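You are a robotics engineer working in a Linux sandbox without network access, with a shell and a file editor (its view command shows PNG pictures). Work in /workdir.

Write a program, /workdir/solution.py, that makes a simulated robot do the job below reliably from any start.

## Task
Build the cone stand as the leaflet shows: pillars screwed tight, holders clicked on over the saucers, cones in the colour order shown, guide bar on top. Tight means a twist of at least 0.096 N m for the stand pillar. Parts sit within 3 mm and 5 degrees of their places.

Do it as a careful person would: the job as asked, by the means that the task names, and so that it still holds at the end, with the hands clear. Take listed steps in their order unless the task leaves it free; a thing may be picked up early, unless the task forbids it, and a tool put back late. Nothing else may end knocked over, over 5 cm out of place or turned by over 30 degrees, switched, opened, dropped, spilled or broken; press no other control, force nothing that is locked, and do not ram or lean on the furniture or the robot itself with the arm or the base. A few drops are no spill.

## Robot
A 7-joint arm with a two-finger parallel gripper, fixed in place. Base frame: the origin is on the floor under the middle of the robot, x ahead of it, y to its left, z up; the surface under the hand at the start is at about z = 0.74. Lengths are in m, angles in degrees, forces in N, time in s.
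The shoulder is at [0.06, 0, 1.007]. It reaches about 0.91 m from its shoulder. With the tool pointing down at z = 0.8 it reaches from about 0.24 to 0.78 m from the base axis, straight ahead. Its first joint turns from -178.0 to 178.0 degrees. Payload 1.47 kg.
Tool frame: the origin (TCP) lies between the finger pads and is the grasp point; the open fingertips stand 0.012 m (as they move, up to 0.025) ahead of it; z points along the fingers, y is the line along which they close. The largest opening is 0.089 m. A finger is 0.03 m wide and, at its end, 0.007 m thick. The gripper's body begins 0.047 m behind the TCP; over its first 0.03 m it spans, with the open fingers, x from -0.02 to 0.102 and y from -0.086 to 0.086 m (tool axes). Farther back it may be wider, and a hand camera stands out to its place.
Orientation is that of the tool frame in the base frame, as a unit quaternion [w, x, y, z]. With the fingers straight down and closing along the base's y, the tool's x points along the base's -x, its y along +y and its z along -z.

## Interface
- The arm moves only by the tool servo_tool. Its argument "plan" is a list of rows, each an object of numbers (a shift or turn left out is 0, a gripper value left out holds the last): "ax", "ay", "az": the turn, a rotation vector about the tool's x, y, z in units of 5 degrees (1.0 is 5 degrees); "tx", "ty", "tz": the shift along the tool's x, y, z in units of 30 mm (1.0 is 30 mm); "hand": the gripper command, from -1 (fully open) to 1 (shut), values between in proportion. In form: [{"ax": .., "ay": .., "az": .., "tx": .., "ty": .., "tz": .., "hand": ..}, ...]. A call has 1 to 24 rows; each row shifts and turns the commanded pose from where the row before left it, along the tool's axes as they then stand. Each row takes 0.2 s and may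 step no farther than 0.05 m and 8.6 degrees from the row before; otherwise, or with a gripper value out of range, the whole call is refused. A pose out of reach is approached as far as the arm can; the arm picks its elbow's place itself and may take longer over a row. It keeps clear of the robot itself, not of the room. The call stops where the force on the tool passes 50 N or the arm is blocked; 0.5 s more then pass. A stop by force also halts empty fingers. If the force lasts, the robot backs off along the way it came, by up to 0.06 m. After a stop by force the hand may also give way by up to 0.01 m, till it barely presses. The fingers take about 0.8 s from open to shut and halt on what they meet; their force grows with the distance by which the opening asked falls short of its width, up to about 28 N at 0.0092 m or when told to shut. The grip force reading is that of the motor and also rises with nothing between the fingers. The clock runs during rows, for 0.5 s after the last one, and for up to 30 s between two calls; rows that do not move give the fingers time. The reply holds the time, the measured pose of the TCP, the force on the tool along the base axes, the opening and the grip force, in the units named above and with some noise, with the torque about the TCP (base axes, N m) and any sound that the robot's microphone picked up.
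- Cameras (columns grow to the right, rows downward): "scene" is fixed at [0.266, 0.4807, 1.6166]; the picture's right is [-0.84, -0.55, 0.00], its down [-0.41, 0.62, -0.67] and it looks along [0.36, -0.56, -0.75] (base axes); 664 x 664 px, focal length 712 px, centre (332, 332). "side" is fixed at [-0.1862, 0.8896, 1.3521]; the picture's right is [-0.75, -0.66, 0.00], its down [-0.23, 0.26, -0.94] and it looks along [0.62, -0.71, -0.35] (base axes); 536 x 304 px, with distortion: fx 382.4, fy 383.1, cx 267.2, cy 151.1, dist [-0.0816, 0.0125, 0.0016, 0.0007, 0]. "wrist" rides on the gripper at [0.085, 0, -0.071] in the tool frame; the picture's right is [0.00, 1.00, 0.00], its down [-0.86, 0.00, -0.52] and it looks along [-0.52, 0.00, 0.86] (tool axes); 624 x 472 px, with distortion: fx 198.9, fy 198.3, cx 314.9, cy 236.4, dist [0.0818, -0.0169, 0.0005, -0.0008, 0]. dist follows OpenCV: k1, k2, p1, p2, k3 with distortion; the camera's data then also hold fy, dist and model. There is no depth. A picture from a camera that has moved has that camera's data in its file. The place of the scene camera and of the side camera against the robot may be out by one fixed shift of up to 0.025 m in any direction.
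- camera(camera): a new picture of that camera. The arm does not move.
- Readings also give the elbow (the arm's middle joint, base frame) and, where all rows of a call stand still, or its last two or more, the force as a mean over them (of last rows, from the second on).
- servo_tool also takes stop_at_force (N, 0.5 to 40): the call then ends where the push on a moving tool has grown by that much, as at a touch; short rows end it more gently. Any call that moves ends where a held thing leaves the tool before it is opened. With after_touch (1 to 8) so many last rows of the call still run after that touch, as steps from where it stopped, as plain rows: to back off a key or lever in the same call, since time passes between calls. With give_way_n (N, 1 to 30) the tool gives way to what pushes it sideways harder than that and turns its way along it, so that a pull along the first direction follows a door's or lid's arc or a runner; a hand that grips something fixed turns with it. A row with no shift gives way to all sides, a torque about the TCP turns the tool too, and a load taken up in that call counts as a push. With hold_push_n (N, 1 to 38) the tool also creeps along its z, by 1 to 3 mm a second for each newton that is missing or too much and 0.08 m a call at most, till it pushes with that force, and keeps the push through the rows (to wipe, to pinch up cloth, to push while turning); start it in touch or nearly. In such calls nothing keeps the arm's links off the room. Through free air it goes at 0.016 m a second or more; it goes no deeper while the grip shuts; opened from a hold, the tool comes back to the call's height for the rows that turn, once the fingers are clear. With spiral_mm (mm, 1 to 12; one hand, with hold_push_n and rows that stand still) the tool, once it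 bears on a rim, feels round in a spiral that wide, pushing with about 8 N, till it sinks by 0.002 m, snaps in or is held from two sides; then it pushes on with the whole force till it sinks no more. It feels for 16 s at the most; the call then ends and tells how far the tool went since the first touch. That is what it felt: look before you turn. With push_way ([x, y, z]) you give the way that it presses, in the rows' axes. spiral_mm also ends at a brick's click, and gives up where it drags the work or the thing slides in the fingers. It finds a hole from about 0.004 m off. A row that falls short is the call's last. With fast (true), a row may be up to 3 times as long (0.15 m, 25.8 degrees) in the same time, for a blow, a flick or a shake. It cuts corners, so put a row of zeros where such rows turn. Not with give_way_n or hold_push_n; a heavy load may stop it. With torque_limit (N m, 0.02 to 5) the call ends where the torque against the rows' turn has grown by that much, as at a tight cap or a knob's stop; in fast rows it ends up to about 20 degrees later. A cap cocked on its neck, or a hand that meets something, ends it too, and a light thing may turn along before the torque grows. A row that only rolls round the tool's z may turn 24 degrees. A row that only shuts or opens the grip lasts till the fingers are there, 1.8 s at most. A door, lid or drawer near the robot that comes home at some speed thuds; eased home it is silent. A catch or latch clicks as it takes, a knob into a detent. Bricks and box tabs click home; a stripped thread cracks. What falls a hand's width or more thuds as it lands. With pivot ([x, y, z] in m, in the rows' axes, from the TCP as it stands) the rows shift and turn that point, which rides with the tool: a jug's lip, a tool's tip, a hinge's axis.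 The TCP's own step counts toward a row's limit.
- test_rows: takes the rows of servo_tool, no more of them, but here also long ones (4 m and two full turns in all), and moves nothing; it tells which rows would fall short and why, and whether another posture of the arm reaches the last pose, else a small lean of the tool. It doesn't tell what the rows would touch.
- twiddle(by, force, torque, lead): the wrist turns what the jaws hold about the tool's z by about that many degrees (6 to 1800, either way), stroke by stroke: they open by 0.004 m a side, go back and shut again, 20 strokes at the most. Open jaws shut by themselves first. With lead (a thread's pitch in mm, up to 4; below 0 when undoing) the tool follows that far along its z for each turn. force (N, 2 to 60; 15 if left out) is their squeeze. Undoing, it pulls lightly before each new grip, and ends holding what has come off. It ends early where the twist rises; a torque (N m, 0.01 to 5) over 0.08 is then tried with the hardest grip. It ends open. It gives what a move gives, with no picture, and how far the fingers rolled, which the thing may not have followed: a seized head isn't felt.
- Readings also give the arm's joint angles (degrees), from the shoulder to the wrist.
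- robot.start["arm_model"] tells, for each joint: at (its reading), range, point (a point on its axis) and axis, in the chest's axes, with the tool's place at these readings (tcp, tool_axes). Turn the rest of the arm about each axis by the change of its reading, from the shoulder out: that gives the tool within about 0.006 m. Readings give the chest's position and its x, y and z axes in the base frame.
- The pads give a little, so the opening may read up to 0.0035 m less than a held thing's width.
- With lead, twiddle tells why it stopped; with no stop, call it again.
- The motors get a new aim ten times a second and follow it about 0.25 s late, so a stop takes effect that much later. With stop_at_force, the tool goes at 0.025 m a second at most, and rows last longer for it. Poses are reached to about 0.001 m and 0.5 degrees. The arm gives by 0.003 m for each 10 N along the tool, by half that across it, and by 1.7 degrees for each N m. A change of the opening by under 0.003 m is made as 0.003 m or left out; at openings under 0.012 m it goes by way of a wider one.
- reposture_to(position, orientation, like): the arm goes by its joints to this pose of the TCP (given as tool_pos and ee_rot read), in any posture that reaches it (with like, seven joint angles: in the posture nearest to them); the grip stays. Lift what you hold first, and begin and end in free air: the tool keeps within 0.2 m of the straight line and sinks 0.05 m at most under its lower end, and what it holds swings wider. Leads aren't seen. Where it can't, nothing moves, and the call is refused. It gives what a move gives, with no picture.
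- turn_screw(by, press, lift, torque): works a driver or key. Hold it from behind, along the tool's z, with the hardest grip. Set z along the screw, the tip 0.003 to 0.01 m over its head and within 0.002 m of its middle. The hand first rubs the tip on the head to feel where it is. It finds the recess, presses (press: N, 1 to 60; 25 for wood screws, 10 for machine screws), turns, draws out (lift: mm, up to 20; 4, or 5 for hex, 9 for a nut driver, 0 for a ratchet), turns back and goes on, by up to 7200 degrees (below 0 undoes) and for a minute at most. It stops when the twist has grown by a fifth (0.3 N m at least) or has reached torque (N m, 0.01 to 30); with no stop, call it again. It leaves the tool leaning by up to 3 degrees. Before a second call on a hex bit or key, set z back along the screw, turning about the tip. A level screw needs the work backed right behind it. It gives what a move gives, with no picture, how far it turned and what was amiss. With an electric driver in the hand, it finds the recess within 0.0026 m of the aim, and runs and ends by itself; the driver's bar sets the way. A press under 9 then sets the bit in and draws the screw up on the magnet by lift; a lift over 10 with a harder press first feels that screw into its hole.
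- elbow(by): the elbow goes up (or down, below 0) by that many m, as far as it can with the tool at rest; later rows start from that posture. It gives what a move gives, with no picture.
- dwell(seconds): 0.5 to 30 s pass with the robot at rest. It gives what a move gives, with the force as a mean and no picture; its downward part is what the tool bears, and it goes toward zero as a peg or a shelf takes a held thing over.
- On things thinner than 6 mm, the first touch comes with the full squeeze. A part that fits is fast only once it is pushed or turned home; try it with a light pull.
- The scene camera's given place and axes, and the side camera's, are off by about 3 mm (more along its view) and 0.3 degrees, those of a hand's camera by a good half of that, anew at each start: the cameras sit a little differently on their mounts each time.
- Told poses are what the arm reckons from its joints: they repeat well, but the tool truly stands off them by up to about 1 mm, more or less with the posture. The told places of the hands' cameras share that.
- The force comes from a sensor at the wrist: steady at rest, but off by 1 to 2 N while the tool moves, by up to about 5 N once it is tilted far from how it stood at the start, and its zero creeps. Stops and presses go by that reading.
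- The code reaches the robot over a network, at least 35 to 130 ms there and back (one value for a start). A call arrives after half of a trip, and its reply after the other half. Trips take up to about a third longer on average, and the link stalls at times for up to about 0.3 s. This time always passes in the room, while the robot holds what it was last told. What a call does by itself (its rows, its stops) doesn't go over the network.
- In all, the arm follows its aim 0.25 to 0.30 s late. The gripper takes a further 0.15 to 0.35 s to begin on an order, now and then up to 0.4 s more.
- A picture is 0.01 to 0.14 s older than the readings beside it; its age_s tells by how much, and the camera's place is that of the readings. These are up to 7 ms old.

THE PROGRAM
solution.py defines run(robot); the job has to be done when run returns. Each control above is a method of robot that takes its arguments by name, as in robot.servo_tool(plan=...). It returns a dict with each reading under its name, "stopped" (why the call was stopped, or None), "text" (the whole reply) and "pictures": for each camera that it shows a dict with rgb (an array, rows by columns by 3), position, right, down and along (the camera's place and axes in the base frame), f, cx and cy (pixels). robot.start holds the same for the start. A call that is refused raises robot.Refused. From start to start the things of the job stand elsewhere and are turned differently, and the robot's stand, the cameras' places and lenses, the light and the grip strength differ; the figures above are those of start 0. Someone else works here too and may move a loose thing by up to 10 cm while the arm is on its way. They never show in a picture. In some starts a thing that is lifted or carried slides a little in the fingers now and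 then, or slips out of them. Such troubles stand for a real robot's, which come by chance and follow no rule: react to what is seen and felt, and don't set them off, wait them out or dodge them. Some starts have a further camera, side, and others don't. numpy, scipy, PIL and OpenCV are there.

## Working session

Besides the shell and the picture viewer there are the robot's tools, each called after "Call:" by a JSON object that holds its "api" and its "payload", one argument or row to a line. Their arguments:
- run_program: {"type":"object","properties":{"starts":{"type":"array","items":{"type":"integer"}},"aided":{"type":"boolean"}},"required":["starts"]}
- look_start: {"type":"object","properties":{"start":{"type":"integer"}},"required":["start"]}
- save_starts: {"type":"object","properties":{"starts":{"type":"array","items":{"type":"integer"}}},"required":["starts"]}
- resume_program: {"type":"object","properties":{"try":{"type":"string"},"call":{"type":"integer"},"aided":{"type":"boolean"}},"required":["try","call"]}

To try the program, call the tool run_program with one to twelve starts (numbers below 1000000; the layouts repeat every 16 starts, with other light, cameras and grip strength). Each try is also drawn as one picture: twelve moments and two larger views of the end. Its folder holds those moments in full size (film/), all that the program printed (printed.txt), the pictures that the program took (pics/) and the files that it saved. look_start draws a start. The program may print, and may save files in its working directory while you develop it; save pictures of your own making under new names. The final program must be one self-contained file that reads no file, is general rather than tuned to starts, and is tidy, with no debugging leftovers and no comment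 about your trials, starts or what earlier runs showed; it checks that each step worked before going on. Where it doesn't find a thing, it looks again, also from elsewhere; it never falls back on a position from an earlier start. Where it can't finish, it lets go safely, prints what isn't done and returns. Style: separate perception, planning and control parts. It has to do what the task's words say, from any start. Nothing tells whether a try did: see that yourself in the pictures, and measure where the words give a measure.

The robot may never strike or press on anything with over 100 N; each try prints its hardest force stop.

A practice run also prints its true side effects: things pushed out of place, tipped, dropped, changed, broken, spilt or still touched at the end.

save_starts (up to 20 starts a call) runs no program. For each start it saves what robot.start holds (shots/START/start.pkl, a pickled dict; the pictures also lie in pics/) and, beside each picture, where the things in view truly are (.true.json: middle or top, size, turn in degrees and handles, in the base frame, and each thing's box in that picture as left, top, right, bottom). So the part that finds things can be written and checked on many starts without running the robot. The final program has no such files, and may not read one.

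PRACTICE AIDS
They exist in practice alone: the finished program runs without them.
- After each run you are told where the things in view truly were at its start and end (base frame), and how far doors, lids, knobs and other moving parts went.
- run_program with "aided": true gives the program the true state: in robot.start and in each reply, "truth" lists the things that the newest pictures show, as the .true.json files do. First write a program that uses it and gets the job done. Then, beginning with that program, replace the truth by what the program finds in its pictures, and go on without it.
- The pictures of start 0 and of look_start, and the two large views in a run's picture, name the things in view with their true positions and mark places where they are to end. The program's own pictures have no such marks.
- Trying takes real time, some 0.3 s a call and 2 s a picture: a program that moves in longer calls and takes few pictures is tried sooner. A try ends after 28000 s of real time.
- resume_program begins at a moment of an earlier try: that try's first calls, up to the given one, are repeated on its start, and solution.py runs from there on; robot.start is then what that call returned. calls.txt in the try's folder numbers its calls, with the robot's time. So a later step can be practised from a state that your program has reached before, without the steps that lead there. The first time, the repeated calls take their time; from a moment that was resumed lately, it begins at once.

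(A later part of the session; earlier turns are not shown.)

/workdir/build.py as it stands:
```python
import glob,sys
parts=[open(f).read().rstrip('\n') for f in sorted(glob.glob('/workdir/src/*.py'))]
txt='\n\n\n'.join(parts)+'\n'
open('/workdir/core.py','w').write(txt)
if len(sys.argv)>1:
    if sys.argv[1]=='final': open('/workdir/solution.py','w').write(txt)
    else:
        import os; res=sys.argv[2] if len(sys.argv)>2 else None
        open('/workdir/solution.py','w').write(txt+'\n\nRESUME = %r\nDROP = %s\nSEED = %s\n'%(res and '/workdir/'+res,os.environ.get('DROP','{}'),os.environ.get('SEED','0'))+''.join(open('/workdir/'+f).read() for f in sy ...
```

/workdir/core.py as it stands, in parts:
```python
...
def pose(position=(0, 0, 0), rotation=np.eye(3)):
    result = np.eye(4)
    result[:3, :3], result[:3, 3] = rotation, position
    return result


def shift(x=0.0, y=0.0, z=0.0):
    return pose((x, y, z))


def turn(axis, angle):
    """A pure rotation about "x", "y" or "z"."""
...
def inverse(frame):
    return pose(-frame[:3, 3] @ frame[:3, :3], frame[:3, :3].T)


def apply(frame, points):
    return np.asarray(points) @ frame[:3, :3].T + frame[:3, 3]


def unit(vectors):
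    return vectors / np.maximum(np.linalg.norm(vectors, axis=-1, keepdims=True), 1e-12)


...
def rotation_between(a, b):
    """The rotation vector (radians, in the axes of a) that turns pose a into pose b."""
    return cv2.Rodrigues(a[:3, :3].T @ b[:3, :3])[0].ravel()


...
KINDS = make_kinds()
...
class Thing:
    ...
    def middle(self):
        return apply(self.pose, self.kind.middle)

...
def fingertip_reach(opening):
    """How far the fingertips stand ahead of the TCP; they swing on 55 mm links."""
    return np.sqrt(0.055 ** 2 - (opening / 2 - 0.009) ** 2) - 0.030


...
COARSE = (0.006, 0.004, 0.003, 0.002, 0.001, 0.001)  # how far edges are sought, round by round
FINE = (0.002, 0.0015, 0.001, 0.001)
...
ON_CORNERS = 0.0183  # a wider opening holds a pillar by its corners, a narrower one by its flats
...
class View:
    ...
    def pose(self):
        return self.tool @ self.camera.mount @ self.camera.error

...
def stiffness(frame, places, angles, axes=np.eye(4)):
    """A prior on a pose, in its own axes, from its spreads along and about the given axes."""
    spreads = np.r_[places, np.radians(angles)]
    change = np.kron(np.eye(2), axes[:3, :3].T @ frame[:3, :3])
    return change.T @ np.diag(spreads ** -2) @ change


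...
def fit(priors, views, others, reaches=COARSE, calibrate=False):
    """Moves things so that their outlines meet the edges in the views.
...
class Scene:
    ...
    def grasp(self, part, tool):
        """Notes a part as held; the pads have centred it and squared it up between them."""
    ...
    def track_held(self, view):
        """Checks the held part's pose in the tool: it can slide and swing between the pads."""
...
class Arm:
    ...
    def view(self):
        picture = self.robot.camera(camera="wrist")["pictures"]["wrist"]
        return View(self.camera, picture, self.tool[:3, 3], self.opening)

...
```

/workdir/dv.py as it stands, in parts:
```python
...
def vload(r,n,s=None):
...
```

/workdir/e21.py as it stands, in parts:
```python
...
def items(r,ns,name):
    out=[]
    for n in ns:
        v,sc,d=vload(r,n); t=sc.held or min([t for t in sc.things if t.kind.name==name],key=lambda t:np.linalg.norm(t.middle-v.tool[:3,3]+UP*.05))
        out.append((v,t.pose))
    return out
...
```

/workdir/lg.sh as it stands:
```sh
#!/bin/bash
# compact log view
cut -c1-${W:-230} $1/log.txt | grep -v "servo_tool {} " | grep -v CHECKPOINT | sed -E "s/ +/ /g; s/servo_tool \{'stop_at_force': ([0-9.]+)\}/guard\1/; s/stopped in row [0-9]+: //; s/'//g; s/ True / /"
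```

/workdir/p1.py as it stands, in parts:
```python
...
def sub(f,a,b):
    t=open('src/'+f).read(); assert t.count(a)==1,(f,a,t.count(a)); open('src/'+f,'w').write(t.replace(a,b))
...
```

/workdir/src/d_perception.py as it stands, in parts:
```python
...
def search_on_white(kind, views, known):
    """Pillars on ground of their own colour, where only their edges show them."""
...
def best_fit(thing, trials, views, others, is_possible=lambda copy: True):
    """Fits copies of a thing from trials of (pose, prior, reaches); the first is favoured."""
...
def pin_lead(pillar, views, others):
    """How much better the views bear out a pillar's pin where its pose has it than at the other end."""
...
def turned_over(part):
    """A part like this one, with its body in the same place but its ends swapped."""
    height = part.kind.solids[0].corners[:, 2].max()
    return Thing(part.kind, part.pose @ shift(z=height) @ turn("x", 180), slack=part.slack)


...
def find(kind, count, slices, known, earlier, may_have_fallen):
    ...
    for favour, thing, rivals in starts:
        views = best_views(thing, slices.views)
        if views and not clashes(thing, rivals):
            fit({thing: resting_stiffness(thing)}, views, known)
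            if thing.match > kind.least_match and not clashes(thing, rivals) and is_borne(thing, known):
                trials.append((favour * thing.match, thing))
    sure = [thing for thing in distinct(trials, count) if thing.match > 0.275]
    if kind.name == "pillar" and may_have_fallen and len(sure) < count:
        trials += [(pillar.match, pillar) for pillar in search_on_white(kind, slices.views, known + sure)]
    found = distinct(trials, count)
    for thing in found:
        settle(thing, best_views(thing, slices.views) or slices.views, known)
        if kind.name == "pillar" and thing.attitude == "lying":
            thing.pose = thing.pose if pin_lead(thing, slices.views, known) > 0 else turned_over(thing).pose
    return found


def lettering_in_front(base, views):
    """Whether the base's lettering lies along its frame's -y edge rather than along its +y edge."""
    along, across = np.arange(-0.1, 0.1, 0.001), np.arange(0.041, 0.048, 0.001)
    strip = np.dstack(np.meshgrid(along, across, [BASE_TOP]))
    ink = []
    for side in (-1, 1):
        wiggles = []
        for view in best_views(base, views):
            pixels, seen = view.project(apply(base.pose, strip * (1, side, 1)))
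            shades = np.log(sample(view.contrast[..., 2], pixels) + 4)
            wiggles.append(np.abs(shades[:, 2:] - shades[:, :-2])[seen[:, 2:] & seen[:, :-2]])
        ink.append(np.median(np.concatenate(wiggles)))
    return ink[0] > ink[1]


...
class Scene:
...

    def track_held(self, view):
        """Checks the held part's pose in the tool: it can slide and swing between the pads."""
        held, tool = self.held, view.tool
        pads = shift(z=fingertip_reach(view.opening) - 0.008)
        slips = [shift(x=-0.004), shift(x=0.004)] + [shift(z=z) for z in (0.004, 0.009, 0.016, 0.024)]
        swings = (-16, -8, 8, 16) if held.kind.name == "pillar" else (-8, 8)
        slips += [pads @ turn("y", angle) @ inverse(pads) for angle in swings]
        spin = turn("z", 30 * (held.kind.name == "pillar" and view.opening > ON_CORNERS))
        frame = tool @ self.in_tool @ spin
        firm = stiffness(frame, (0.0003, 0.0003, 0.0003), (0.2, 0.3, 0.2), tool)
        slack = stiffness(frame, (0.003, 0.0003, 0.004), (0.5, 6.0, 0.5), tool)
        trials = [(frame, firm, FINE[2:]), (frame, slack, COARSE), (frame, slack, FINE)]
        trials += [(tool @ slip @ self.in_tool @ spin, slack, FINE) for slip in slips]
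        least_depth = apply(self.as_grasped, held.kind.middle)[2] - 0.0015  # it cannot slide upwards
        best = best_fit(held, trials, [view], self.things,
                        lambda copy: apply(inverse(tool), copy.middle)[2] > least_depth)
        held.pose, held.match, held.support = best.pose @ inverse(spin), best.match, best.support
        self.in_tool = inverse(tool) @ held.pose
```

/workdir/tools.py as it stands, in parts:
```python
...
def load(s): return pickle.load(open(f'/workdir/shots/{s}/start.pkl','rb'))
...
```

```bash
cd /workdir && cat > e64.py <<'EOF'
from dv import *
import sys,itertools,copy as cp
C=pickle.load(open('v/hcases2.pkl','rb')); K=KINDS['pillar']
data=[]
for c in C:
    if (c['w']=='0.017' and c['r']<35) or c['tilt']>170 or (c['r'],c['s'],c['n'])==(41,65,69): continue
    v,sc,d=vload(c['r'],c['n'],c['s']); v.likely={'plain':v.likely['plain']}; data.append((c,v,sc))
def resample(solid,least):
    hull=ConvexHull(solid.corners); spacing=np.clip(np.ptp(solid.corners,axis=0).max()/30,.003,.008); samples=[]
    for face,nb in enumerate(hull.neighbors):
        for other in nb[nb>face]:
            f,s=hull.equations[[face,other],:3]
            if f@s>.9999: continue
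            a,b=solid.corners[np.intersect1d(*hull.simplices[[face,other]])]; count=max(least,round(np.linalg.norm(b-a)/spacing))
            samples+=[(a+(b-a)*(k+.5)/count,unit(b-a),f,s) for k in range(count)]
    solid.edge_points,solid.edge_ways,*solid.edge_faces=np.transpose(samples,(1,0,2)); solid.edge_sharp=np.sum(solid.edge_faces[0]*solid.edge_faces[1],axis=1)<.7
def track(self,view,P):
    held,tool=self.held,view.tool
    pads=np.array([0,0,fingertip_reach(view.opening)-0.008])
    height=apply(inverse(self.in_tool),pads)[2]
    spin=turn('z',30*(view.opening>ON_CORNERS)); base=tool@self.in_tool
    def prior(places,angles):
        lever=np.eye(6); lever[:3,3:]=np.cross(np.eye(3),(0,0,height-held.kind.middle[2])).T
        return lever.T@stiffness(base@spin,places,angles,base)@lever
    firm=prior((.0003,.0003,.0003),(P['fx'],.3,2)); slack=prior((P['lat'],.0003,.004),(P['rx'],P['sw'],P['spin']))
    frame=base@spin
    trials=[(frame,firm,FINE[2:]),(frame,slack,COARSE),(frame,slack,FINE)]
    slips=[shift(z=-z) for z in P['slides']]+[shift(z=height)@turn('y',a)@shift(z=-height) for a in P['swings']]
    trials+=[(base@s@spin,slack,FINE) for s in slips]
    others=[o for o in self.things if o is not held]; copies=[]
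    for f,pr,re in trials:
        c=Thing(held.kind,f); fit({c:pr},[view],others,re); copies.append(c)
    def merit(c):
        rel=inverse(frame)@c.pose; sw=np.degrees(np.linalg.norm(rotation_between(frame,c.pose)[:2]))
        up=apply(inverse(self.as_grasped)@inverse(tool),c.pose[:3,3])[2]
        return c.support*(P['fav'] if c is copies[0] else 1)*np.exp(-sw/P['pen'])*(up<P['up'])
    best=max(copies,key=merit)
    held.pose,held.support=best.pose@inverse(spin),best.support; self.in_tool=inverse(tool)@held.pose
def run(P,verbose=False):
    resample(K.solids[0],P['least']); res={'0.017':[],'0.018':[]}; cur=None
    for c,v,sc in data:
        if c['first'] or cur is None or cur[0]!=(c['r'],c['s']): sc.held.pose=v.tool@c['pre']; sc.grasp(sc.held,v.tool)
        else: sc.in_tool,sc.as_grasped=cur[1:]
        if P.get('old'): sc.track_held(v)
        else: track(sc,v,P)
        cur=((c['r'],c['s']),sc.in_tool,sc.as_grasped)
        e=apply(sc.in_tool,K.middle)-c['c']; ax=sc.in_tool[:3,2]; al=e@ax; lat=np.linalg.norm(e-al*ax); dt=sc.held.tilt-c['tilt']
        res[c['w']].append((lat*1e3,abs(al)*1e3,abs(dt),sc.held.support))
        if verbose and (lat>.0025 or abs(al)>.004 or abs(dt)>2.5): print('*' if c['first'] else ' ',c['r'],c['s'],c['n'],'o%.1f lat %.1f along %.1f tilt %.0f/%d sup %.2f sw %.0f'%(c['opening']*1e3,lat*1e3,al*1e3,sc.held.tilt,c['tilt'],sc.held.support,np.degrees(np.arctan2(ax[0],ax[2]))))
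    for w,R in res.items():
        R=np.array(R); print('  ',w,len(R),'lat>2',(R[:,0]>2).sum(),'>4',(R[:,0]>4).sum(),'along>3',(R[:,1]>3).sum(),'>8',(R[:,1]>8).sum(),'tilt>1.5',(R[:,2]>1.5).sum(),'>4',(R[:,2]>4).sum(),'med',np.median(R,axis=0).round(2),flush=True)
P0=dict(least=4,fx=.5,lat=.001,rx=1,sw=3,spin=4,slides=(-.004,.004,.009,.016,.024,.032,.04),swings=(-10,-5,5,10),fav=1.15,pen=40,up=.006)
for ch in eval(sys.argv[1]):
    print(ch); run(dict(P0,**ch),len(sys.argv)>2)
EOF
python e64.py "[dict(old=1,least=1),dict(old=1),{},dict(least=1),dict(least=8)]"
```

```text
bash:  7728 Killed                     python e64.py "[dict(old=1,least=1),dict(old=1),{},dict(least=1),dict(least=8)]"
```

```bash
cd /workdir && sed -i "s/v.likely={'plain':v.likely\['plain'\]};/v.likely={'plain':v.likely['plain']}; v.camera.rays=v.camera.masks=v.rgb=sc.bare_table=sc.cloth_height=None;/" e64.py && time python e64.py "[dict(old=1,least=1),dict(old=1),{},dict(least=1),dict(least=8)]"
```

```text
{'old': 1, 'least': 1}
   0.017 163 lat>2 15 >4 8 along>3 27 >8 20 tilt>1.5 9 >4 6 med [0.77 0.32 0.22 0.29]
   0.018 121 lat>2 27 >4 16 along>3 6 >8 0 tilt>1.5 29 >4 16 med [0.96 0.88 0.44 0.32]
{'old': 1}
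   0.017 163 lat>2 16 >4 7 along>3 22 >8 16 tilt>1.5 6 >4 3 med [0.77 0.32 0.21 0.28]
   0.018 121 lat>2 29 >4 15 along>3 0 >8 0 tilt>1.5 26 >4 12 med [0.88 0.77 0.41 0.32]
{}
   0.017 163 lat>2 11 >4 3 along>3 9 >8 8 tilt>1.5 2 >4 1 med [0.73 0.3  0.23 0.29]
   0.018 121 lat>2 1 >4 0 along>3 1 >8 0 tilt>1.5 6 >4 0 med [0.68 0.75 0.34 0.35]
{'least': 1}
   0.017 163 lat>2 11 >4 1 along>3 13 >8 10 tilt>1.5 8 >4 0 med [0.75 0.3  0.24 0.3 ]
   0.018 121 lat>2 2 >4 0 along>3 1 >8 0 tilt>1.5 7 >4 0 med [0.72 0.77 0.39 0.33]
{'least': 8}
   0.017 163 lat>2 11 >4 2 along>3 7 >8 7 tilt>1.5 2 >4 0 med [0.73 0.3  0.22 0.28]
   0.018 121 lat>2 1 >4 0 along>3 1 >8 0 tilt>1.5 5 >4 0 med [0.68 0.71 0.31 0.35]
real	4m28.198s
user	4m15.593s
sys	0m2.238s
```

```bash
cd /workdir && time python e64.py "[dict(least=6)]" v; python e64.py "[dict(least=6,pen=1e6),dict(least=6,fav=1.2,fx=.2)]"
```

```text
{'least': 6}
* 40 73 12 o16.7 lat 0.5 along 39.1 tilt 4/5 sup 0.24 sw 175
  40 73 13 o16.7 lat 1.2 along 39.2 tilt 4/5 sup 0.24 sw 175
  40 73 14 o16.7 lat 3.1 along 40.1 tilt 7/11 sup 0.16 sw 166
* 40 77 12 o17.2 lat 3.6 along 0.4 tilt 2/4 sup 0.26 sw -178
* 42 65 27 o19.7 lat 0.8 along 4.1 tilt 90/90 sup 0.40 sw 120
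* 42 65 74 o17.3 lat 4.3 along 2.4 tilt 0/0 sup 0.23 sw 180
  42 65 75 o17.3 lat 4.3 along 2.6 tilt 0/1 sup 0.31 sw 180
  42 65 76 o17.3 lat 4.1 along 2.4 tilt 0/0 sup 0.27 sw 180
  42 65 77 o16.8 lat 2.7 along 3.0 tilt 5/4 sup 0.32 sw 171
* 42 71 12 o16.8 lat 1.3 along 37.6 tilt 2/2 sup 0.19 sw -180
  42 71 13 o16.8 lat 1.7 along 36.8 tilt 2/2 sup 0.18 sw -180
  42 71 14 o16.8 lat 1.8 along 14.1 tilt 15/13 sup 0.22 sw 180
  42 71 15 o16.8 lat 1.2 along 14.5 tilt 15/13 sup 0.20 sw 180
* 42 71 89 o16.8 lat 0.9 along 22.2 tilt 0/1 sup 0.26 sw -180
  42 71 90 o16.8 lat 1.4 along 23.3 tilt 0/0 sup 0.25 sw -180
  42 71 91 o16.8 lat 0.7 along 22.8 tilt 0/0 sup 0.24 sw -180
  42 74 38 o19.2 lat 1.4 along 1.0 tilt 12/15 sup 0.25 sw -132
  42 74 39 o19.2 lat 1.7 along 1.6 tilt 12/15 sup 0.23 sw -132
   0.017 163 lat>2 10 >4 3 along>3 10 >8 10 tilt>1.5 4 >4 0 med [0.73 0.31 0.22 0.29]
   0.018 121 lat>2 1 >4 0 along>3 1 >8 0 tilt>1.5 5 >4 0 med [0.68 0.71 0.33 0.35]
{'least': 6, 'pen': 1000000.0}
   0.017 163 lat>2 14 >4 1 along>3 10 >8 7 tilt>1.5 5 >4 0 med [0.73 0.31 0.22 0.29]
   0.018 121 lat>2 0 >4 0 along>3 1 >8 0 tilt>1.5 2 >4 0 med [0.67 0.7  0.33 0.35]
{'least': 6, 'fav': 1.2, 'fx': 0.2}
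   0.017 163 lat>2 11 >4 3 along>3 15 >8 12 tilt>1.5 7 >4 2 med [0.74 0.32 0.21 0.28]
   0.018 121 lat>2 1 >4 0 along>3 1 >8 0 tilt>1.5 5 >4 0 med [0.7  0.7  0.32 0.35]
real	1m19.033s
user	1m14.528s
sys	0m2.179s
```

```bash
cd /workdir && cat > p2.py <<'EOF'
from p1 import *
f='d_perception.py'
t=open('src/'+f).read()
i=t.index('    def track_held(self, view):')
t=t[:i]+'''    def track_held(self, view):
        """Checks the held part's pose in the tool: it can slide and swing between the pads."""
        held, tool = self.held, view.tool
        frame, pads = tool @ self.in_tool, tool @ shift(z=fingertip_reach(view.opening) - 0.008)
        if held.kind.name == "pillar":
            spin = turn("z", 30 * (view.opening > ON_CORNERS))
            trials = pillar_slips(frame, pads, spin)
        else:
            spin, trials = np.eye(4), slips(frame, pads)
        least_depth = apply(self.as_grasped, held.kind.middle)[2] - 0.003  # it cannot slide upwards
        best = best_fit(held, trials, [view], self.things,
                        lambda copy: apply(inverse(tool), copy.middle)[2] > least_depth)
        held.pose, held.match, held.support = best.pose @ inverse(spin), best.match, best.support
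        self.in_tool = inverse(tool) @ held.pose
'''
t=t.replace("[2] - 0.003  # it cannot","[2] - 0.0015  # it cannot")
open('src/'+f,'w').write(t)
sub(f,'''def lettering_in_front(''','''def slips(frame, pads):
    """Trials for a held part: where it was, and where it may have slid or swung to."""
    firm = stiffness(frame, (0.0003, 0.0003, 0.0003), (0.2, 0.3, 0.2), pads)
    slack = stiffness(frame, (0.003, 0.0003, 0.004), (0.5, 6.0, 0.5), pads)
    moves = [shift(x=-0.004), shift(x=0.004), turn("y", -8), turn("y", 8)]
    moves += [shift(z=z) for z in (0.004, 0.009, 0.016, 0.024)]
    return ([(frame, firm, FINE[2:]), (frame, slack, COARSE), (frame, slack, FINE)]
            + [(pads @ move @ inverse(pads) @ frame, slack, FINE) for move in moves])


def pillar_slips(frame, pads, spin):
    """The same for a pillar, which slides along its own axis and swings about the pads."""
    pivot = shift(z=apply(inverse(frame), pads[:3, 3])[2])
    lever = np.eye(6)
    lever[:3, 3:] = np.cross(pivot[:3, 3] - KINDS["pillar"].middle, np.eye(3))
    firm, slack = (lever.T @ stiffness(frame @ spin, places, angles, frame) @ lever
                   for places, angles in (((0.0003, 0.0003, 0.0003), (0.5, 0.3, 2.0)),
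                                          ((0.001, 0.0003, 0.004), (1.0, 3.0, 4.0))))
    moves = [shift(z=-z) for z in (0, -0.004, 0.004, 0.009, 0.016, 0.024, 0.032, 0.04)]
    moves += [pivot @ turn("y", angle) @ inverse(pivot) for angle in (-10, -5, 5, 10)]
    return ([(frame @ spin, firm, FINE[2:]), (frame @ spin, slack, COARSE)]
            + [(frame @ move @ spin, slack, FINE) for move in moves])


def lettering_in_front(''')
sub(f,'''        trials += [(pillar.match, pillar) for pillar in search_on_white(kind, slices.views, known + sure)]
''','''        on_white = search_on_white(kind, slices.views, known + sure)
        trials += [(pillar.match, pillar) for pillar in on_white]
''')
sub(f,'''        if kind.name == "pillar" and thing.attitude == "lying":
            thing.pose = thing.pose if pin_lead(thing, slices.views, known) > 0 else turned_over(thing).pose
''','''        lies = kind.name == "pillar" and thing.attitude == "lying"
        if lies and pin_lead(thing, slices.views, known) <= 0:
            thing.pose = turned_over(thing).pose
''')
EOF
python p2.py; python - <<'EOF'
import numpy as np
r=np.array([.1,.2,.3]); w=np.array([.3,-.2,.5])
print(np.cross(np.eye(3),r).T@w, np.cross(r,np.eye(3))@w, np.cross(w,r))
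EOF
python e64.py "[dict(old=1,least=1),dict(old=1,least=6)]"
```

```text
[-0.16 -0.04  0.08] [-0.16 -0.04  0.08] [-0.16 -0.04  0.08]
{'old': 1, 'least': 1}
   0.017 163 lat>2 10 >4 0 along>3 15 >8 12 tilt>1.5 7 >4 0 med [0.72 0.31 0.23 0.3 ]
   0.018 121 lat>2 3 >4 0 along>3 1 >8 0 tilt>1.5 7 >4 0 med [0.7  0.76 0.34 0.33]
{'old': 1, 'least': 6}
   0.017 163 lat>2 14 >4 1 along>3 11 >8 8 tilt>1.5 5 >4 1 med [0.73 0.31 0.22 0.29]
   0.018 121 lat>2 10 >4 0 along>3 4 >8 4 tilt>1.5 18 >4 2 med [0.67 0.79 0.33 0.35]
```

```bash
cd /workdir && cat > p2.py <<'EOF'
from p1 import *
f='d_perception.py'
sub(f,'''            trials = pillar_slips(frame, pads, spin)
        else:
            spin, trials = np.eye(4), slips(frame, pads)
        least_depth = apply(self.as_grasped, held.kind.middle)[2] - 0.0015  # it cannot slide upwards
''','''            trials, doubt = pillar_slips(frame, pads, spin), 0.005
        else:
            spin, trials, doubt = np.eye(4), slips(frame, pads), 0.0015
        least_depth = apply(self.as_grasped, held.kind.middle)[2] - doubt  # it cannot slide upwards
''')
EOF
python p2.py; python e64.py "[dict(old=1,least=1)]"; DROP="{'pillar':(0.85,2),'stop':'saucer'}" SEED=1 python build.py dev.py
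```

```text
{'old': 1, 'least': 1}
   0.017 163 lat>2 10 >4 0 along>3 15 >8 12 tilt>1.5 7 >4 0 med [0.72 0.31 0.23 0.3 ]
   0.018 121 lat>2 2 >4 0 along>3 1 >8 0 tilt>1.5 5 >4 0 med [0.69 0.74 0.32 0.33]
```

Call:
{"api": "run_program", "payload": {
  "starts": [74,65,71,72,66,67],
  "aided": true
}}

```text
start 74: the program ran to its end; ended at 414 s after 102 calls; force stops 0; side effects: none; picture: runs/043_start74/film.png
truly, at the start (base frame, m): cone stand base middle [0.572, 0.097, 0.774], turned 4.0 degrees; cone saucer middle [0.491, 0.309, 0.755], turned -58.0 degrees; overlocker cone middle [0.736, 0.417, 0.799], turned 123.0 degrees; cone saucer middle [0.599, 0.285, 0.755], turned 93.0 degrees; overlocker cone middle [0.493, 0.42, 0.799], turned 82.0 degrees; cone saucer middle [0.697, 0.26, 0.755], turned 49.0 degrees; overlocker cone middle [0.598, 0.392, 0.799], turned -71.0 degrees; thread guide bar middle [0.62, -0.311, 0.761], turned 0.0 degrees; stand pillar middle [0.641, -0.241, 0.839], turned 90.0 degrees; stand pillar middle [0.721, -0.242, 0.839], turned 90.0 degrees; cone holder middle [0.529, -0.06, 0.755], turned -47.0 degrees; cone holder middle [0.587, -0.207, 0.764], turned -44.0 degrees; cone holder middle [0.672, -0.137, 0.764], turned 7.0 degrees; cone parts board middle [0.617, 0.35, 0.744], turned -90.0 degrees
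truly, at the end (base frame, m): cone stand base middle [0.572, 0.096, 0.774], turned 4.0 degrees; cone saucer middle [0.491, 0.309, 0.755], turned -58.0 degrees; overlocker cone middle [0.736, 0.417, 0.799], turned 123.0 degrees; cone saucer middle [0.599, 0.285, 0.755], turned 93.0 degrees; overlocker cone middle [0.493, 0.42, 0.799], turned 82.0 degrees; cone saucer middle [0.697, 0.26, 0.755], turned 49.0 degrees; overlocker cone middle [0.598, 0.392, 0.799], turned -71.0 degrees; thread guide bar middle [0.62, -0.311, 0.761], turned 0.0 degrees; stand pillar middle [0.444, 0.092, 0.846], turned 98.0 degrees; stand pillar middle [0.699, 0.11, 0.846], turned 97.0 degrees; cone holder middle [0.529, -0.06, 0.755], turned -47.0 degrees; cone holder middle [0.585, -0.209, 0.764], turned -106.0 degrees; cone holder middle [0.672, -0.14, 0.764], turned -56.0 degrees; cone stand leaflet middle [0.867, 0.053, 0.873], turned -90.0 degrees; cone parts board middle [0.617, 0.35, 0.744], turned -90.0 degrees; pillar parts board middle [0.62, -0.237, 0.749], turned -90.0 degrees
36 T the part is held back
RuntimeError: stopped as asked at saucer
end 102 {'pillar': 2}

start 65: the program ran to its end; ended at 415 s after 118 calls; force stops 0; side effects: none; picture: runs/043_start65/film.png
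truly, at the start (base frame, m): cone stand base middle [0.625, -0.085, 0.774], turned 91.0 degrees; cone saucer middle [0.469, 0.21, 0.755], turned -62.0 degrees; overlocker cone middle [0.704, 0.279, 0.799], turned 50.0 degrees; cone saucer middle [0.575, 0.147, 0.755], turned 91.0 degrees; overlocker cone middle [0.413, 0.362, 0.763], turned 43.0 degrees; cone saucer middle [0.69, 0.146, 0.755], turned -60.0 degrees; overlocker cone middle [0.555, 0.254, 0.799], turned 173.0 degrees; thread guide bar middle [0.617, -0.455, 0.761], turned 0.0 degrees; stand pillar middle [0.637, -0.385, 0.839], turned 90.0 degrees; stand pillar middle [0.717, -0.385, 0.839], turned 90.0 degrees; cone holder middle [0.67, -0.328, 0.764], turned -124.0 degrees; cone holder middle [0.517, -0.242, 0.755], turned 60.0 degrees; cone holder middle [0.564, -0.367, 0.764], turned 120.0 degrees
truly, at the end (base frame, m): cone stand base middle [0.623, -0.085, 0.774], turned 91.0 degrees; cone saucer middle [0.469, 0.21, 0.755], turned -62.0 degrees; overlocker cone middle [0.704, 0.279, 0.799], turned 50.0 degrees; cone saucer middle [0.575, 0.147, 0.755], turned 91.0 degrees; overlocker cone middle [0.413, 0.362, 0.763], turned 43.0 degrees; cone saucer middle [0.69, 0.146, 0.755], turned -60.0 degrees; overlocker cone middle [0.555, 0.254, 0.799], turned 173.0 degrees; thread guide bar middle [0.617, -0.455, 0.761], turned 0.0 degrees; stand pillar middle [0.62, -0.213, 0.846], turned 138.0 degrees; stand pillar middle [0.616, 0.043, 0.846], turned 84.0 degrees; cone holder middle [0.672, -0.33, 0.764], turned -62.0 degrees; cone holder middle [0.517, -0.242, 0.755], turned 60.0 degrees; cone holder middle [0.563, -0.368, 0.764], turned 169.0 degrees; cone parts board middle [0.608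, 0.213, 0.744], turned -90.0 degrees; cone stand leaflet middle [0.862, -0.089, 0.873], turned -90.0 degrees; blue sample shorts middle [0.599, 0.443, 0.771], its own corners (two of the hem, then the upper outer ends) [[0.558, 0.403, 0.741], [0.685, 0.431, 0.742], [0.65, 0.481, 0.741], [0.514, 0.49, 0.741]], the middle of its top edge [0.603, 0.551, 0.744], 23% lying open
95 T the part is held back
RuntimeError: stopped as asked at saucer
end 118 {'pillar': 2}

start 71: the program ran to its end; ended at 495 s after 135 calls; force stops 0; side effects: none; picture: runs/043_start71/film.png
truly, at the start (base frame, m): cone stand base middle [0.557, 0.048, 0.774], turned 5.0 degrees; cone saucer middle [0.521, 0.221, 0.755], turned 158.0 degrees; overlocker cone middle [0.746, 0.373, 0.799], turned -123.0 degrees; cone saucer middle [0.617, 0.25, 0.755], turned 90.0 degrees; overlocker cone middle [0.487, 0.335, 0.799], turned -132.0 degrees; cone saucer middle [0.712, 0.25, 0.755], turned 90.0 degrees; overlocker cone middle [0.618, 0.456, 0.775], turned 4.0 degrees; thread guide bar middle [0.617, -0.355, 0.761], turned 0.0 degrees; stand pillar middle [0.637, -0.285, 0.839], turned 90.0 degrees; stand pillar middle [0.717, -0.285, 0.839], turned 90.0 degrees; cone holder middle [0.495, -0.266, 0.764], turned -87.0 degrees; cone holder middle [0.606, -0.183, 0.764], turned 39.0 degrees; cone holder middle [0.566, -0.259, 0.764], turned 73.0 degrees
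truly, at the end (base frame, m): cone stand base middle [0.557, 0.049, 0.774], turned 5.0 degrees; cone saucer middle [0.521, 0.221, 0.755], turned 158.0 degrees; overlocker cone middle [0.746, 0.373, 0.799], turned -123.0 degrees; cone saucer middle [0.617, 0.25, 0.755], turned 90.0 degrees; overlocker cone middle [0.487, 0.335, 0.799], turned -132.0 degrees; cone saucer middle [0.712, 0.25, 0.755], turned 90.0 degrees; overlocker cone middle [0.618, 0.456, 0.775], turned 4.0 degrees; thread guide bar middle [0.617, -0.355, 0.761], turned 0.0 degrees; stand pillar middle [0.429, 0.042, 0.846], turned 146.0 degrees; stand pillar middle [0.684, 0.065, 0.846], turned 39.0 degrees; cone holder middle [0.492, -0.266, 0.764], turned -149.0 degrees; cone holder middle [0.608, -0.185, 0.764], turned -20.0 degrees; cone holder middle [0.568, -0.259, 0.764], turned 24.0 degrees; cone stand leaflet middle [0.862, 0.01, 0.873], turned -90.0 degrees; cone parts board middle [0.617, 0.3, 0.744], turned -90.0 degrees; pillar parts board middle [0.617, -0.28, 0.749], turned -90.0 degrees
38 T the part is held back
RuntimeError: stopped as asked at saucer
end 135 {'pillar': 2}

start 72: the program ran to its end; ended at 616 s after 214 calls; force stops 0; side effects: none; picture: runs/043_start72/film.png
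truly, at the start (base frame, m): cone stand base middle [0.557, -0.019, 0.774], turned -88.0 degrees; cone saucer middle [0.529, 0.222, 0.755], turned 170.0 degrees; overlocker cone middle [0.744, 0.326, 0.799], turned -64.0 degrees; cone saucer middle [0.688, 0.154, 0.755], turned 1.0 degrees; overlocker cone middle [0.428, 0.403, 0.763], turned 33.0 degrees; cone saucer middle [0.709, 0.232, 0.755], turned -81.0 degrees; overlocker cone middle [0.617, 0.3, 0.799], turned 90.0 degrees; thread guide bar middle [0.617, -0.405, 0.761], turned 0.0 degrees; stand pillar middle [0.637, -0.335, 0.839], turned 90.0 degrees; stand pillar middle [0.717, -0.335, 0.839], turned 90.0 degrees; cone holder middle [0.592, -0.199, 0.755], turned 116.0 degrees; cone holder middle [0.504, -0.192, 0.755], turned 103.0 degrees; cone holder middle [0.565, -0.289, 0.764], turned 115.0 degrees; pillar parts board middle [0.617, -0.33, 0.749], turned -90.0 degrees
truly, at the end (base frame, m): cone stand base middle [0.557, -0.019, 0.774], turned -88.0 degrees; cone saucer middle [0.529, 0.222, 0.755], turned 170.0 degrees; overlocker cone middle [0.744, 0.326, 0.799], turned -64.0 degrees; cone saucer middle [0.688, 0.154, 0.755], turned 1.0 degrees; overlocker cone middle [0.428, 0.403, 0.763], turned 33.0 degrees; cone saucer middle [0.709, 0.232, 0.755], turned -81.0 degrees; overlocker cone middle [0.617, 0.3, 0.799], turned 90.0 degrees; thread guide bar middle [0.617, -0.405, 0.761], turned 0.0 degrees; stand pillar middle [0.567, -0.147, 0.846], turned 57.0 degrees; stand pillar middle [0.558, 0.109, 0.846], turned 118.0 degrees; cone holder middle [0.592, -0.199, 0.755], turned 116.0 degrees; cone holder middle [0.504, -0.192, 0.755], turned 103.0 degrees; cone holder middle [0.564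, -0.29, 0.764], turned 165.0 degrees; pillar parts board middle [0.617, -0.33, 0.749], turned -90.0 degrees; cone stand leaflet middle [0.863, -0.039, 0.873], turned -90.0 degrees
110 T stopped in row 16: the held thing left the tool; t
138 T stopped in row 12: the held thing left the tool; t
RuntimeError: stopped as asked at saucer
end 214 {'pillar': 2}

start 66: the program ran to its end; ended at 544 s after 176 calls; force stops 0; side effects: none; picture: runs/043_start66/film.png
truly, at the start (base frame, m): cone stand base middle [0.55, 0.011, 0.774], turned 8.0 degrees; cone saucer middle [0.509, 0.161, 0.755], turned -123.0 degrees; overlocker cone middle [0.773, 0.397, 0.763], turned 115.0 degrees; cone saucer middle [0.603, 0.212, 0.755], turned -102.0 degrees; overlocker cone middle [0.514, 0.333, 0.799], turned 38.0 degrees; cone saucer middle [0.694, 0.191, 0.755], turned 91.0 degrees; overlocker cone middle [0.608, 0.337, 0.799], turned 41.0 degrees; thread guide bar middle [0.617, -0.405, 0.761], turned 0.0 degrees; stand pillar middle [0.637, -0.335, 0.839], turned 90.0 degrees; stand pillar middle [0.717, -0.335, 0.839], turned 90.0 degrees; cone holder middle [0.686, -0.174, 0.755], turned 92.0 degrees; cone holder middle [0.519, -0.351, 0.764], turned -143.0 degrees; cone holder middle [0.656, -0.292, 0.764], turned -98.0 degrees; cone parts board middle [0.598, 0.239, 0.744], turned -89.0 degrees
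truly, at the end (base frame, m): cone stand base middle [0.55, 0.01, 0.774], turned 8.0 degrees; cone saucer middle [0.509, 0.161, 0.755], turned -123.0 degrees; overlocker cone middle [0.773, 0.397, 0.763], turned 115.0 degrees; cone saucer middle [0.603, 0.212, 0.755], turned -102.0 degrees; overlocker cone middle [0.514, 0.333, 0.799], turned 38.0 degrees; cone saucer middle [0.694, 0.191, 0.755], turned 91.0 degrees; overlocker cone middle [0.608, 0.337, 0.799], turned 41.0 degrees; thread guide bar middle [0.617, -0.405, 0.761], turned 0.0 degrees; stand pillar middle [0.422, -0.002, 0.846], turned -82.0 degrees; stand pillar middle [0.676, 0.033, 0.846], turned 44.0 degrees; cone holder middle [0.686, -0.174, 0.755], turned 92.0 degrees; cone holder middle [0.519, -0.351, 0.764], turned -143.0 degrees; cone holder middle [0.652, -0.294, 0.764], turned -115.0 degrees; cone stand leaflet middle [0.862, -0.039, 0.873], turned -90.0 degrees; cone parts board middle [0.598, 0.239, 0.744], turned -89.0 degrees; pillar parts board middle [0.617, -0.33, 0.749], turned -90.0 degrees
RuntimeError: stopped as asked at saucer
end 176 {'pillar': 2}

start 67: the program ran to its end; ended at 1166 s after 396 calls; force stops 0; side effects: none; picture: runs/043_start67/film.png
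truly, at the start (base frame, m): cone stand base middle [0.679, 0.024, 0.774], turned -94.0 degrees; cone saucer middle [0.519, 0.264, 0.755], turned -175.0 degrees; overlocker cone middle [0.83, 0.318, 0.763], turned 65.0 degrees; cone saucer middle [0.603, 0.25, 0.755], turned 87.0 degrees; overlocker cone middle [0.497, 0.404, 0.799], turned 131.0 degrees; cone saucer middle [0.697, 0.245, 0.755], turned 87.0 degrees; overlocker cone middle [0.647, 0.324, 0.799], turned -15.0 degrees; thread guide bar middle [0.617, -0.355, 0.761], turned 0.0 degrees; stand pillar middle [0.637, -0.285, 0.839], turned 90.0 degrees; stand pillar middle [0.717, -0.285, 0.839], turned 90.0 degrees; cone holder middle [0.7, -0.194, 0.764], turned -30.0 degrees; cone holder middle [0.54, -0.1, 0.755], turned -159.0 degrees; cone holder middle [0.63, -0.182, 0.764], turned 35.0 degrees; pillar parts board middle [0.617, -0.28, 0.749], turned -90.0 degrees
truly, at the end (base frame, m): cone stand base middle [0.678, 0.023, 0.774], turned -94.0 degrees; cone saucer middle [0.514, 0.263, 0.755], turned -177.0 degrees; overlocker cone middle [0.831, 0.348, 0.764], turned 83.0 degrees; cone saucer middle [0.898, 0.303, 0.769], turned -158.0 degrees; overlocker cone middle [0.497, 0.404, 0.799], turned 131.0 degrees; cone saucer middle [0.696, 0.247, 0.755], turned 88.0 degrees; overlocker cone middle [0.646, 0.325, 0.799], turned -15.0 degrees; thread guide bar middle [0.617, -0.355, 0.761], turned 0.0 degrees; stand pillar middle [0.675, -0.105, 0.846], turned 71.0 degrees; stand pillar middle [0.705, 0.19, 0.768], turned 97.0 degrees; cone holder middle [0.698, -0.196, 0.764], turned -93.0 degrees; cone holder middle [0.54, -0.1, 0.755], turned -159.0 degrees; cone holder middle [0.631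, -0.184, 0.764], turned -24.0 degrees; cone parts board middle [0.605, 0.3, 0.744], turned -93.0 degrees; cone stand leaflet middle [0.862, 0.01, 0.873], turned -90.0 degrees; blue sample shorts middle [0.6, 0.543, 0.771], its own corners (two of the hem, then the upper outer ends) [[0.558, 0.503, 0.741], [0.685, 0.531, 0.742], [0.65, 0.58, 0.741], [0.514, 0.59, 0.741]], the middle of its top edge [0.603, 0.651, 0.744], 23% lying open
156 T out of reach
195 T out of reach
235 T out of reach
276 T out of reach
316 T out of reach
356 T out of reach
396 T out of reach
RuntimeError: stuck
end 396 {'pillar': 2}
```

```bash
cd /workdir && W=200 ./lg.sh runs/043_start67 | grep -v "lowered\|twiddle" | sed -n 18,85p
```

```text
 64 163.4 pillar m0.39 err [ 0.3 -0.2 0.1] tilt 0/0 [ 0.717 -0.285 0.839]
 64 163.4 MISSED cone saucer [0.669, 0.269, 0.764] 20
 64 163.4 PICK pillar [ 0.717 -0.285 0.839] mount cost 0.5 lean 7 w 0.017
 67 191.4 v28 refine pillar m0.48 err [ 0.4 -0.2 0.1] tilt 0/0
 69 192.7 v29 refine pillar m0.47 err [ 0.2 -0.2 0.1] tilt 0/0
 71 197.5 guard4.0 [0.7178, -0.2853, 0.8949] F [0.0, -0.1, 0.2] w 0.0368 J2 52 J3 -6 J7 -27 
 73 201.8 guard5.0 [0.718, -0.2856, 0.9348] F [0.2, -0.3, -1.0] w 0.0168 J2 52 J3 -6 J7 -26 
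 74 201.8 v30 held s0.34 pillar m0.44 err [ 0.4 -0.7 -0.2] tilt 0/0 <- [ 0.3 -0.9 -0.2] tilt 0/0
 75 201.8 DROPPED pillar [0.7042, 0.1294, 0.9534]
 76 208.0 TROUBLE a move was stopped: test drop
 92 237.0 STOCK v31-36 missing [saucer] base 0.56
 92 237.0 pillar m0.53 err [-0. 0. 0.4] tilt 85/85 [0.571 0.189 0.756]
 92 237.0 pillar m0.45 err [-0.1 -0.3 1.1] tilt 88/88 [0.705 0.19 0.769]
 92 237.0 MISSED cone saucer [0.898, 0.303, 0.769] 90
 110 287.9 STOCK v31-45 missing [saucer] base 0.56
 110 287.9 pillar m0.52 err [-0.2 -0.2 0.5] tilt 88/88 [0.705 0.19 0.769]
 110 287.9 pillar m0.49 err [ 0. -0.3 0.2] tilt 85/85 [0.571 0.189 0.756]
 110 287.9 MISSED cone saucer [0.898, 0.303, 0.769] 90
 110 287.9 PICK pillar [0.571 0.189 0.756] mount cost 1.3 lean 35 w 0.018
 114 322.2 v46 refine pillar m0.50 err [ 0.1 -0.3 0.1] tilt 85/85
 116 324.2 v47 refine pillar m0.28 err [ 3.7 0.4 -0. ] tilt 85/85
 116 324.2 ends False 0.08
 120 330.6 guard4.0 [0.5776, 0.188, 0.7773] F [0.2, -0.2, 0.0] w 0.038 J2 43 J3 -24 J7 116 
 122 335.0 guard5.0 [0.5782, 0.1882, 0.8179] F [0.4, -0.4, -1.0] w 0.0196 J2 39 J3 -25 J7 114 
 123 335.0 v48 held s0.32 pillar m0.34 err [ 0.2 1.4 -0.9] tilt 88/85 <- [ 0.9 -0.1 -0.5] tilt 85/85
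 126 343.0 v49 held s0.30 pillar m0.36 err [0. 0.8 0.7] tilt 0/3 <- [0.1 0.8 0.7] tilt 0/3
 126 343.0 v49 track base m0.19 err [-1.1 -2.2 -0.2] tilt 0/0 yaw 0.2
 127 346.0 guard4.0 [0.6694, -0.1275, 0.8595] F [-0.1, -0.4, -0.7] w 0.0196 J2 49 J3 -15 J7 52 
 128 346.0 v50 held s0.30 pillar m0.35 err [0.1 1. 0.7] tilt 0/3 <- [0.1 1. 0.7] tilt 0/3
 128 346.0 v50 track base m0.16 err [-1. -2.1 -0.3] tilt 0/0 yaw 0.2
 131 349.2 guard5.0 [0.6695, -0.1272, 0.8661] F [0.0, -0.4, -0.8] w 0.0196 J2 49 J3 -15 J7 52 
 133 352.2 guard4.0 [0.6663, -0.1271, 0.8529] F [-0.2, -0.7, 0.4] w 0.0192 J2 49 J3 -15 J7 50 TOUCH
 134 353.2 guard5.0 [0.6659, -0.1269, 0.8592] F [0.1, -0.3, -1.0] w 0.0192 J2 49 J3 -15 J7 51 
 137 356.7 guard4.0 [0.6702, -0.1269, 0.8489] F [-0.2, -0.2, 0.3] w 0.0192 J2 51 J3 -14 J7 51 TOUCH
 143 368.1 v51 track base m0.37 err [ 1.1 -1.1 -0.4] tilt 0/0 yaw 0.2
 145 373.8 guard4.0 [0.6758, -0.1061, 0.9049] F [0.2, -0.2, 0.2] w 0.0412 J2 35 J3 -17 J7 -6 
 149 482.9 v52 track base m0.44 err [ 0.9 -1.1 -0.4] tilt 0/0 yaw 0.2
 149 482.9 PICK pillar [0.705 0.19 0.769] mount cost 1.7 lean 38 w 0.018
 153 491.9 v53 refine pillar m0.48 err [-0.4 -0.3 0.6] tilt 87/88
 155 493.3 v54 refine pillar m0.20 err [ 3.5 -0.3 0.6] tilt 88/88
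 155 493.3 ends False 0.12
 156 494.4 TROUBLE a move was stopped: out of reach
 170 520.0 STOCK v55-60 missing [saucer] base 0.44
 170 520.0 pillar m0.45 err [ 0.2 -0.4 1.2] tilt 88/88 [0.705 0.19 0.769]
 170 520.0 MISSED cone saucer [0.898, 0.303, 0.769] 90
 188 569.0 STOCK v55-69 missing [saucer] base 0.44
 188 569.0 pillar m0.52 err [-0. -0.2 -0. ] tilt 87/88 [0.705 0.19 0.768]
 188 569.0 MISSED cone saucer [0.898, 0.303, 0.769] 90
 188 569.0 PICK pillar [0.705 0.19 0.768] mount cost 1.8 lean 37 w 0.018
 192 599.0 v70 refine pillar m0.42 err [-0.5 0. 0.1] tilt 87/88
 194 600.7 v71 refine pillar m0.24 err [3.3 0.2 0.1] tilt 88/88
 194 600.7 ends False 0.16
 195 602.0 TROUBLE a move was stopped: out of reach
 198 609.9 reposture_to {} [0.4633, 0.1178, 1.0597] F [0.4, -0.7, 0.9] w 0.0384 J2 -12 J3 0 J7 -0 
 210 630.5 STOCK v72-77 missing [saucer] base 0.44
 210 630.5 pillar m0.48 err [ 0. -0.2 1.3] tilt 88/88 [0.705 0.19 0.769]
 210 630.5 MISSED cone saucer [0.898, 0.303, 0.769] 90
 228 680.9 STOCK v72-86 missing [saucer] base 0.44
 228 680.9 pillar m0.54 err [ 0. -0.1 0.2] tilt 88/88 [0.705 0.19 0.768]
 228 680.9 MISSED cone saucer [0.898, 0.303, 0.769] 90
 228 680.9 PICK pillar [0.705 0.19 0.768] mount cost 1.8 lean 38 w 0.018
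 232 712.1 v87 refine pillar m0.43 err [-0.5 0.2 0.2] tilt 89/88
 234 714.2 v88 refine pillar m0.20 err [3.5 0.6 0.1] tilt 89/88
 234 714.2 ends False 0.14
 235 715.4 TROUBLE a move was stopped: out of reach
 238 722.8 reposture_to {} [0.4628, 0.1181, 1.0599] F [0.2, -0.2, 0.3] w 0.0384 J2 -12 J3 -0 J7 0 
 250 743.6 STOCK v89-94 missing [saucer] base 0.44
 250 743.6 pillar m0.44 err [ 0.1 -0.5 1.3] tilt 88/88 [0.705 0.19 0.769]
```

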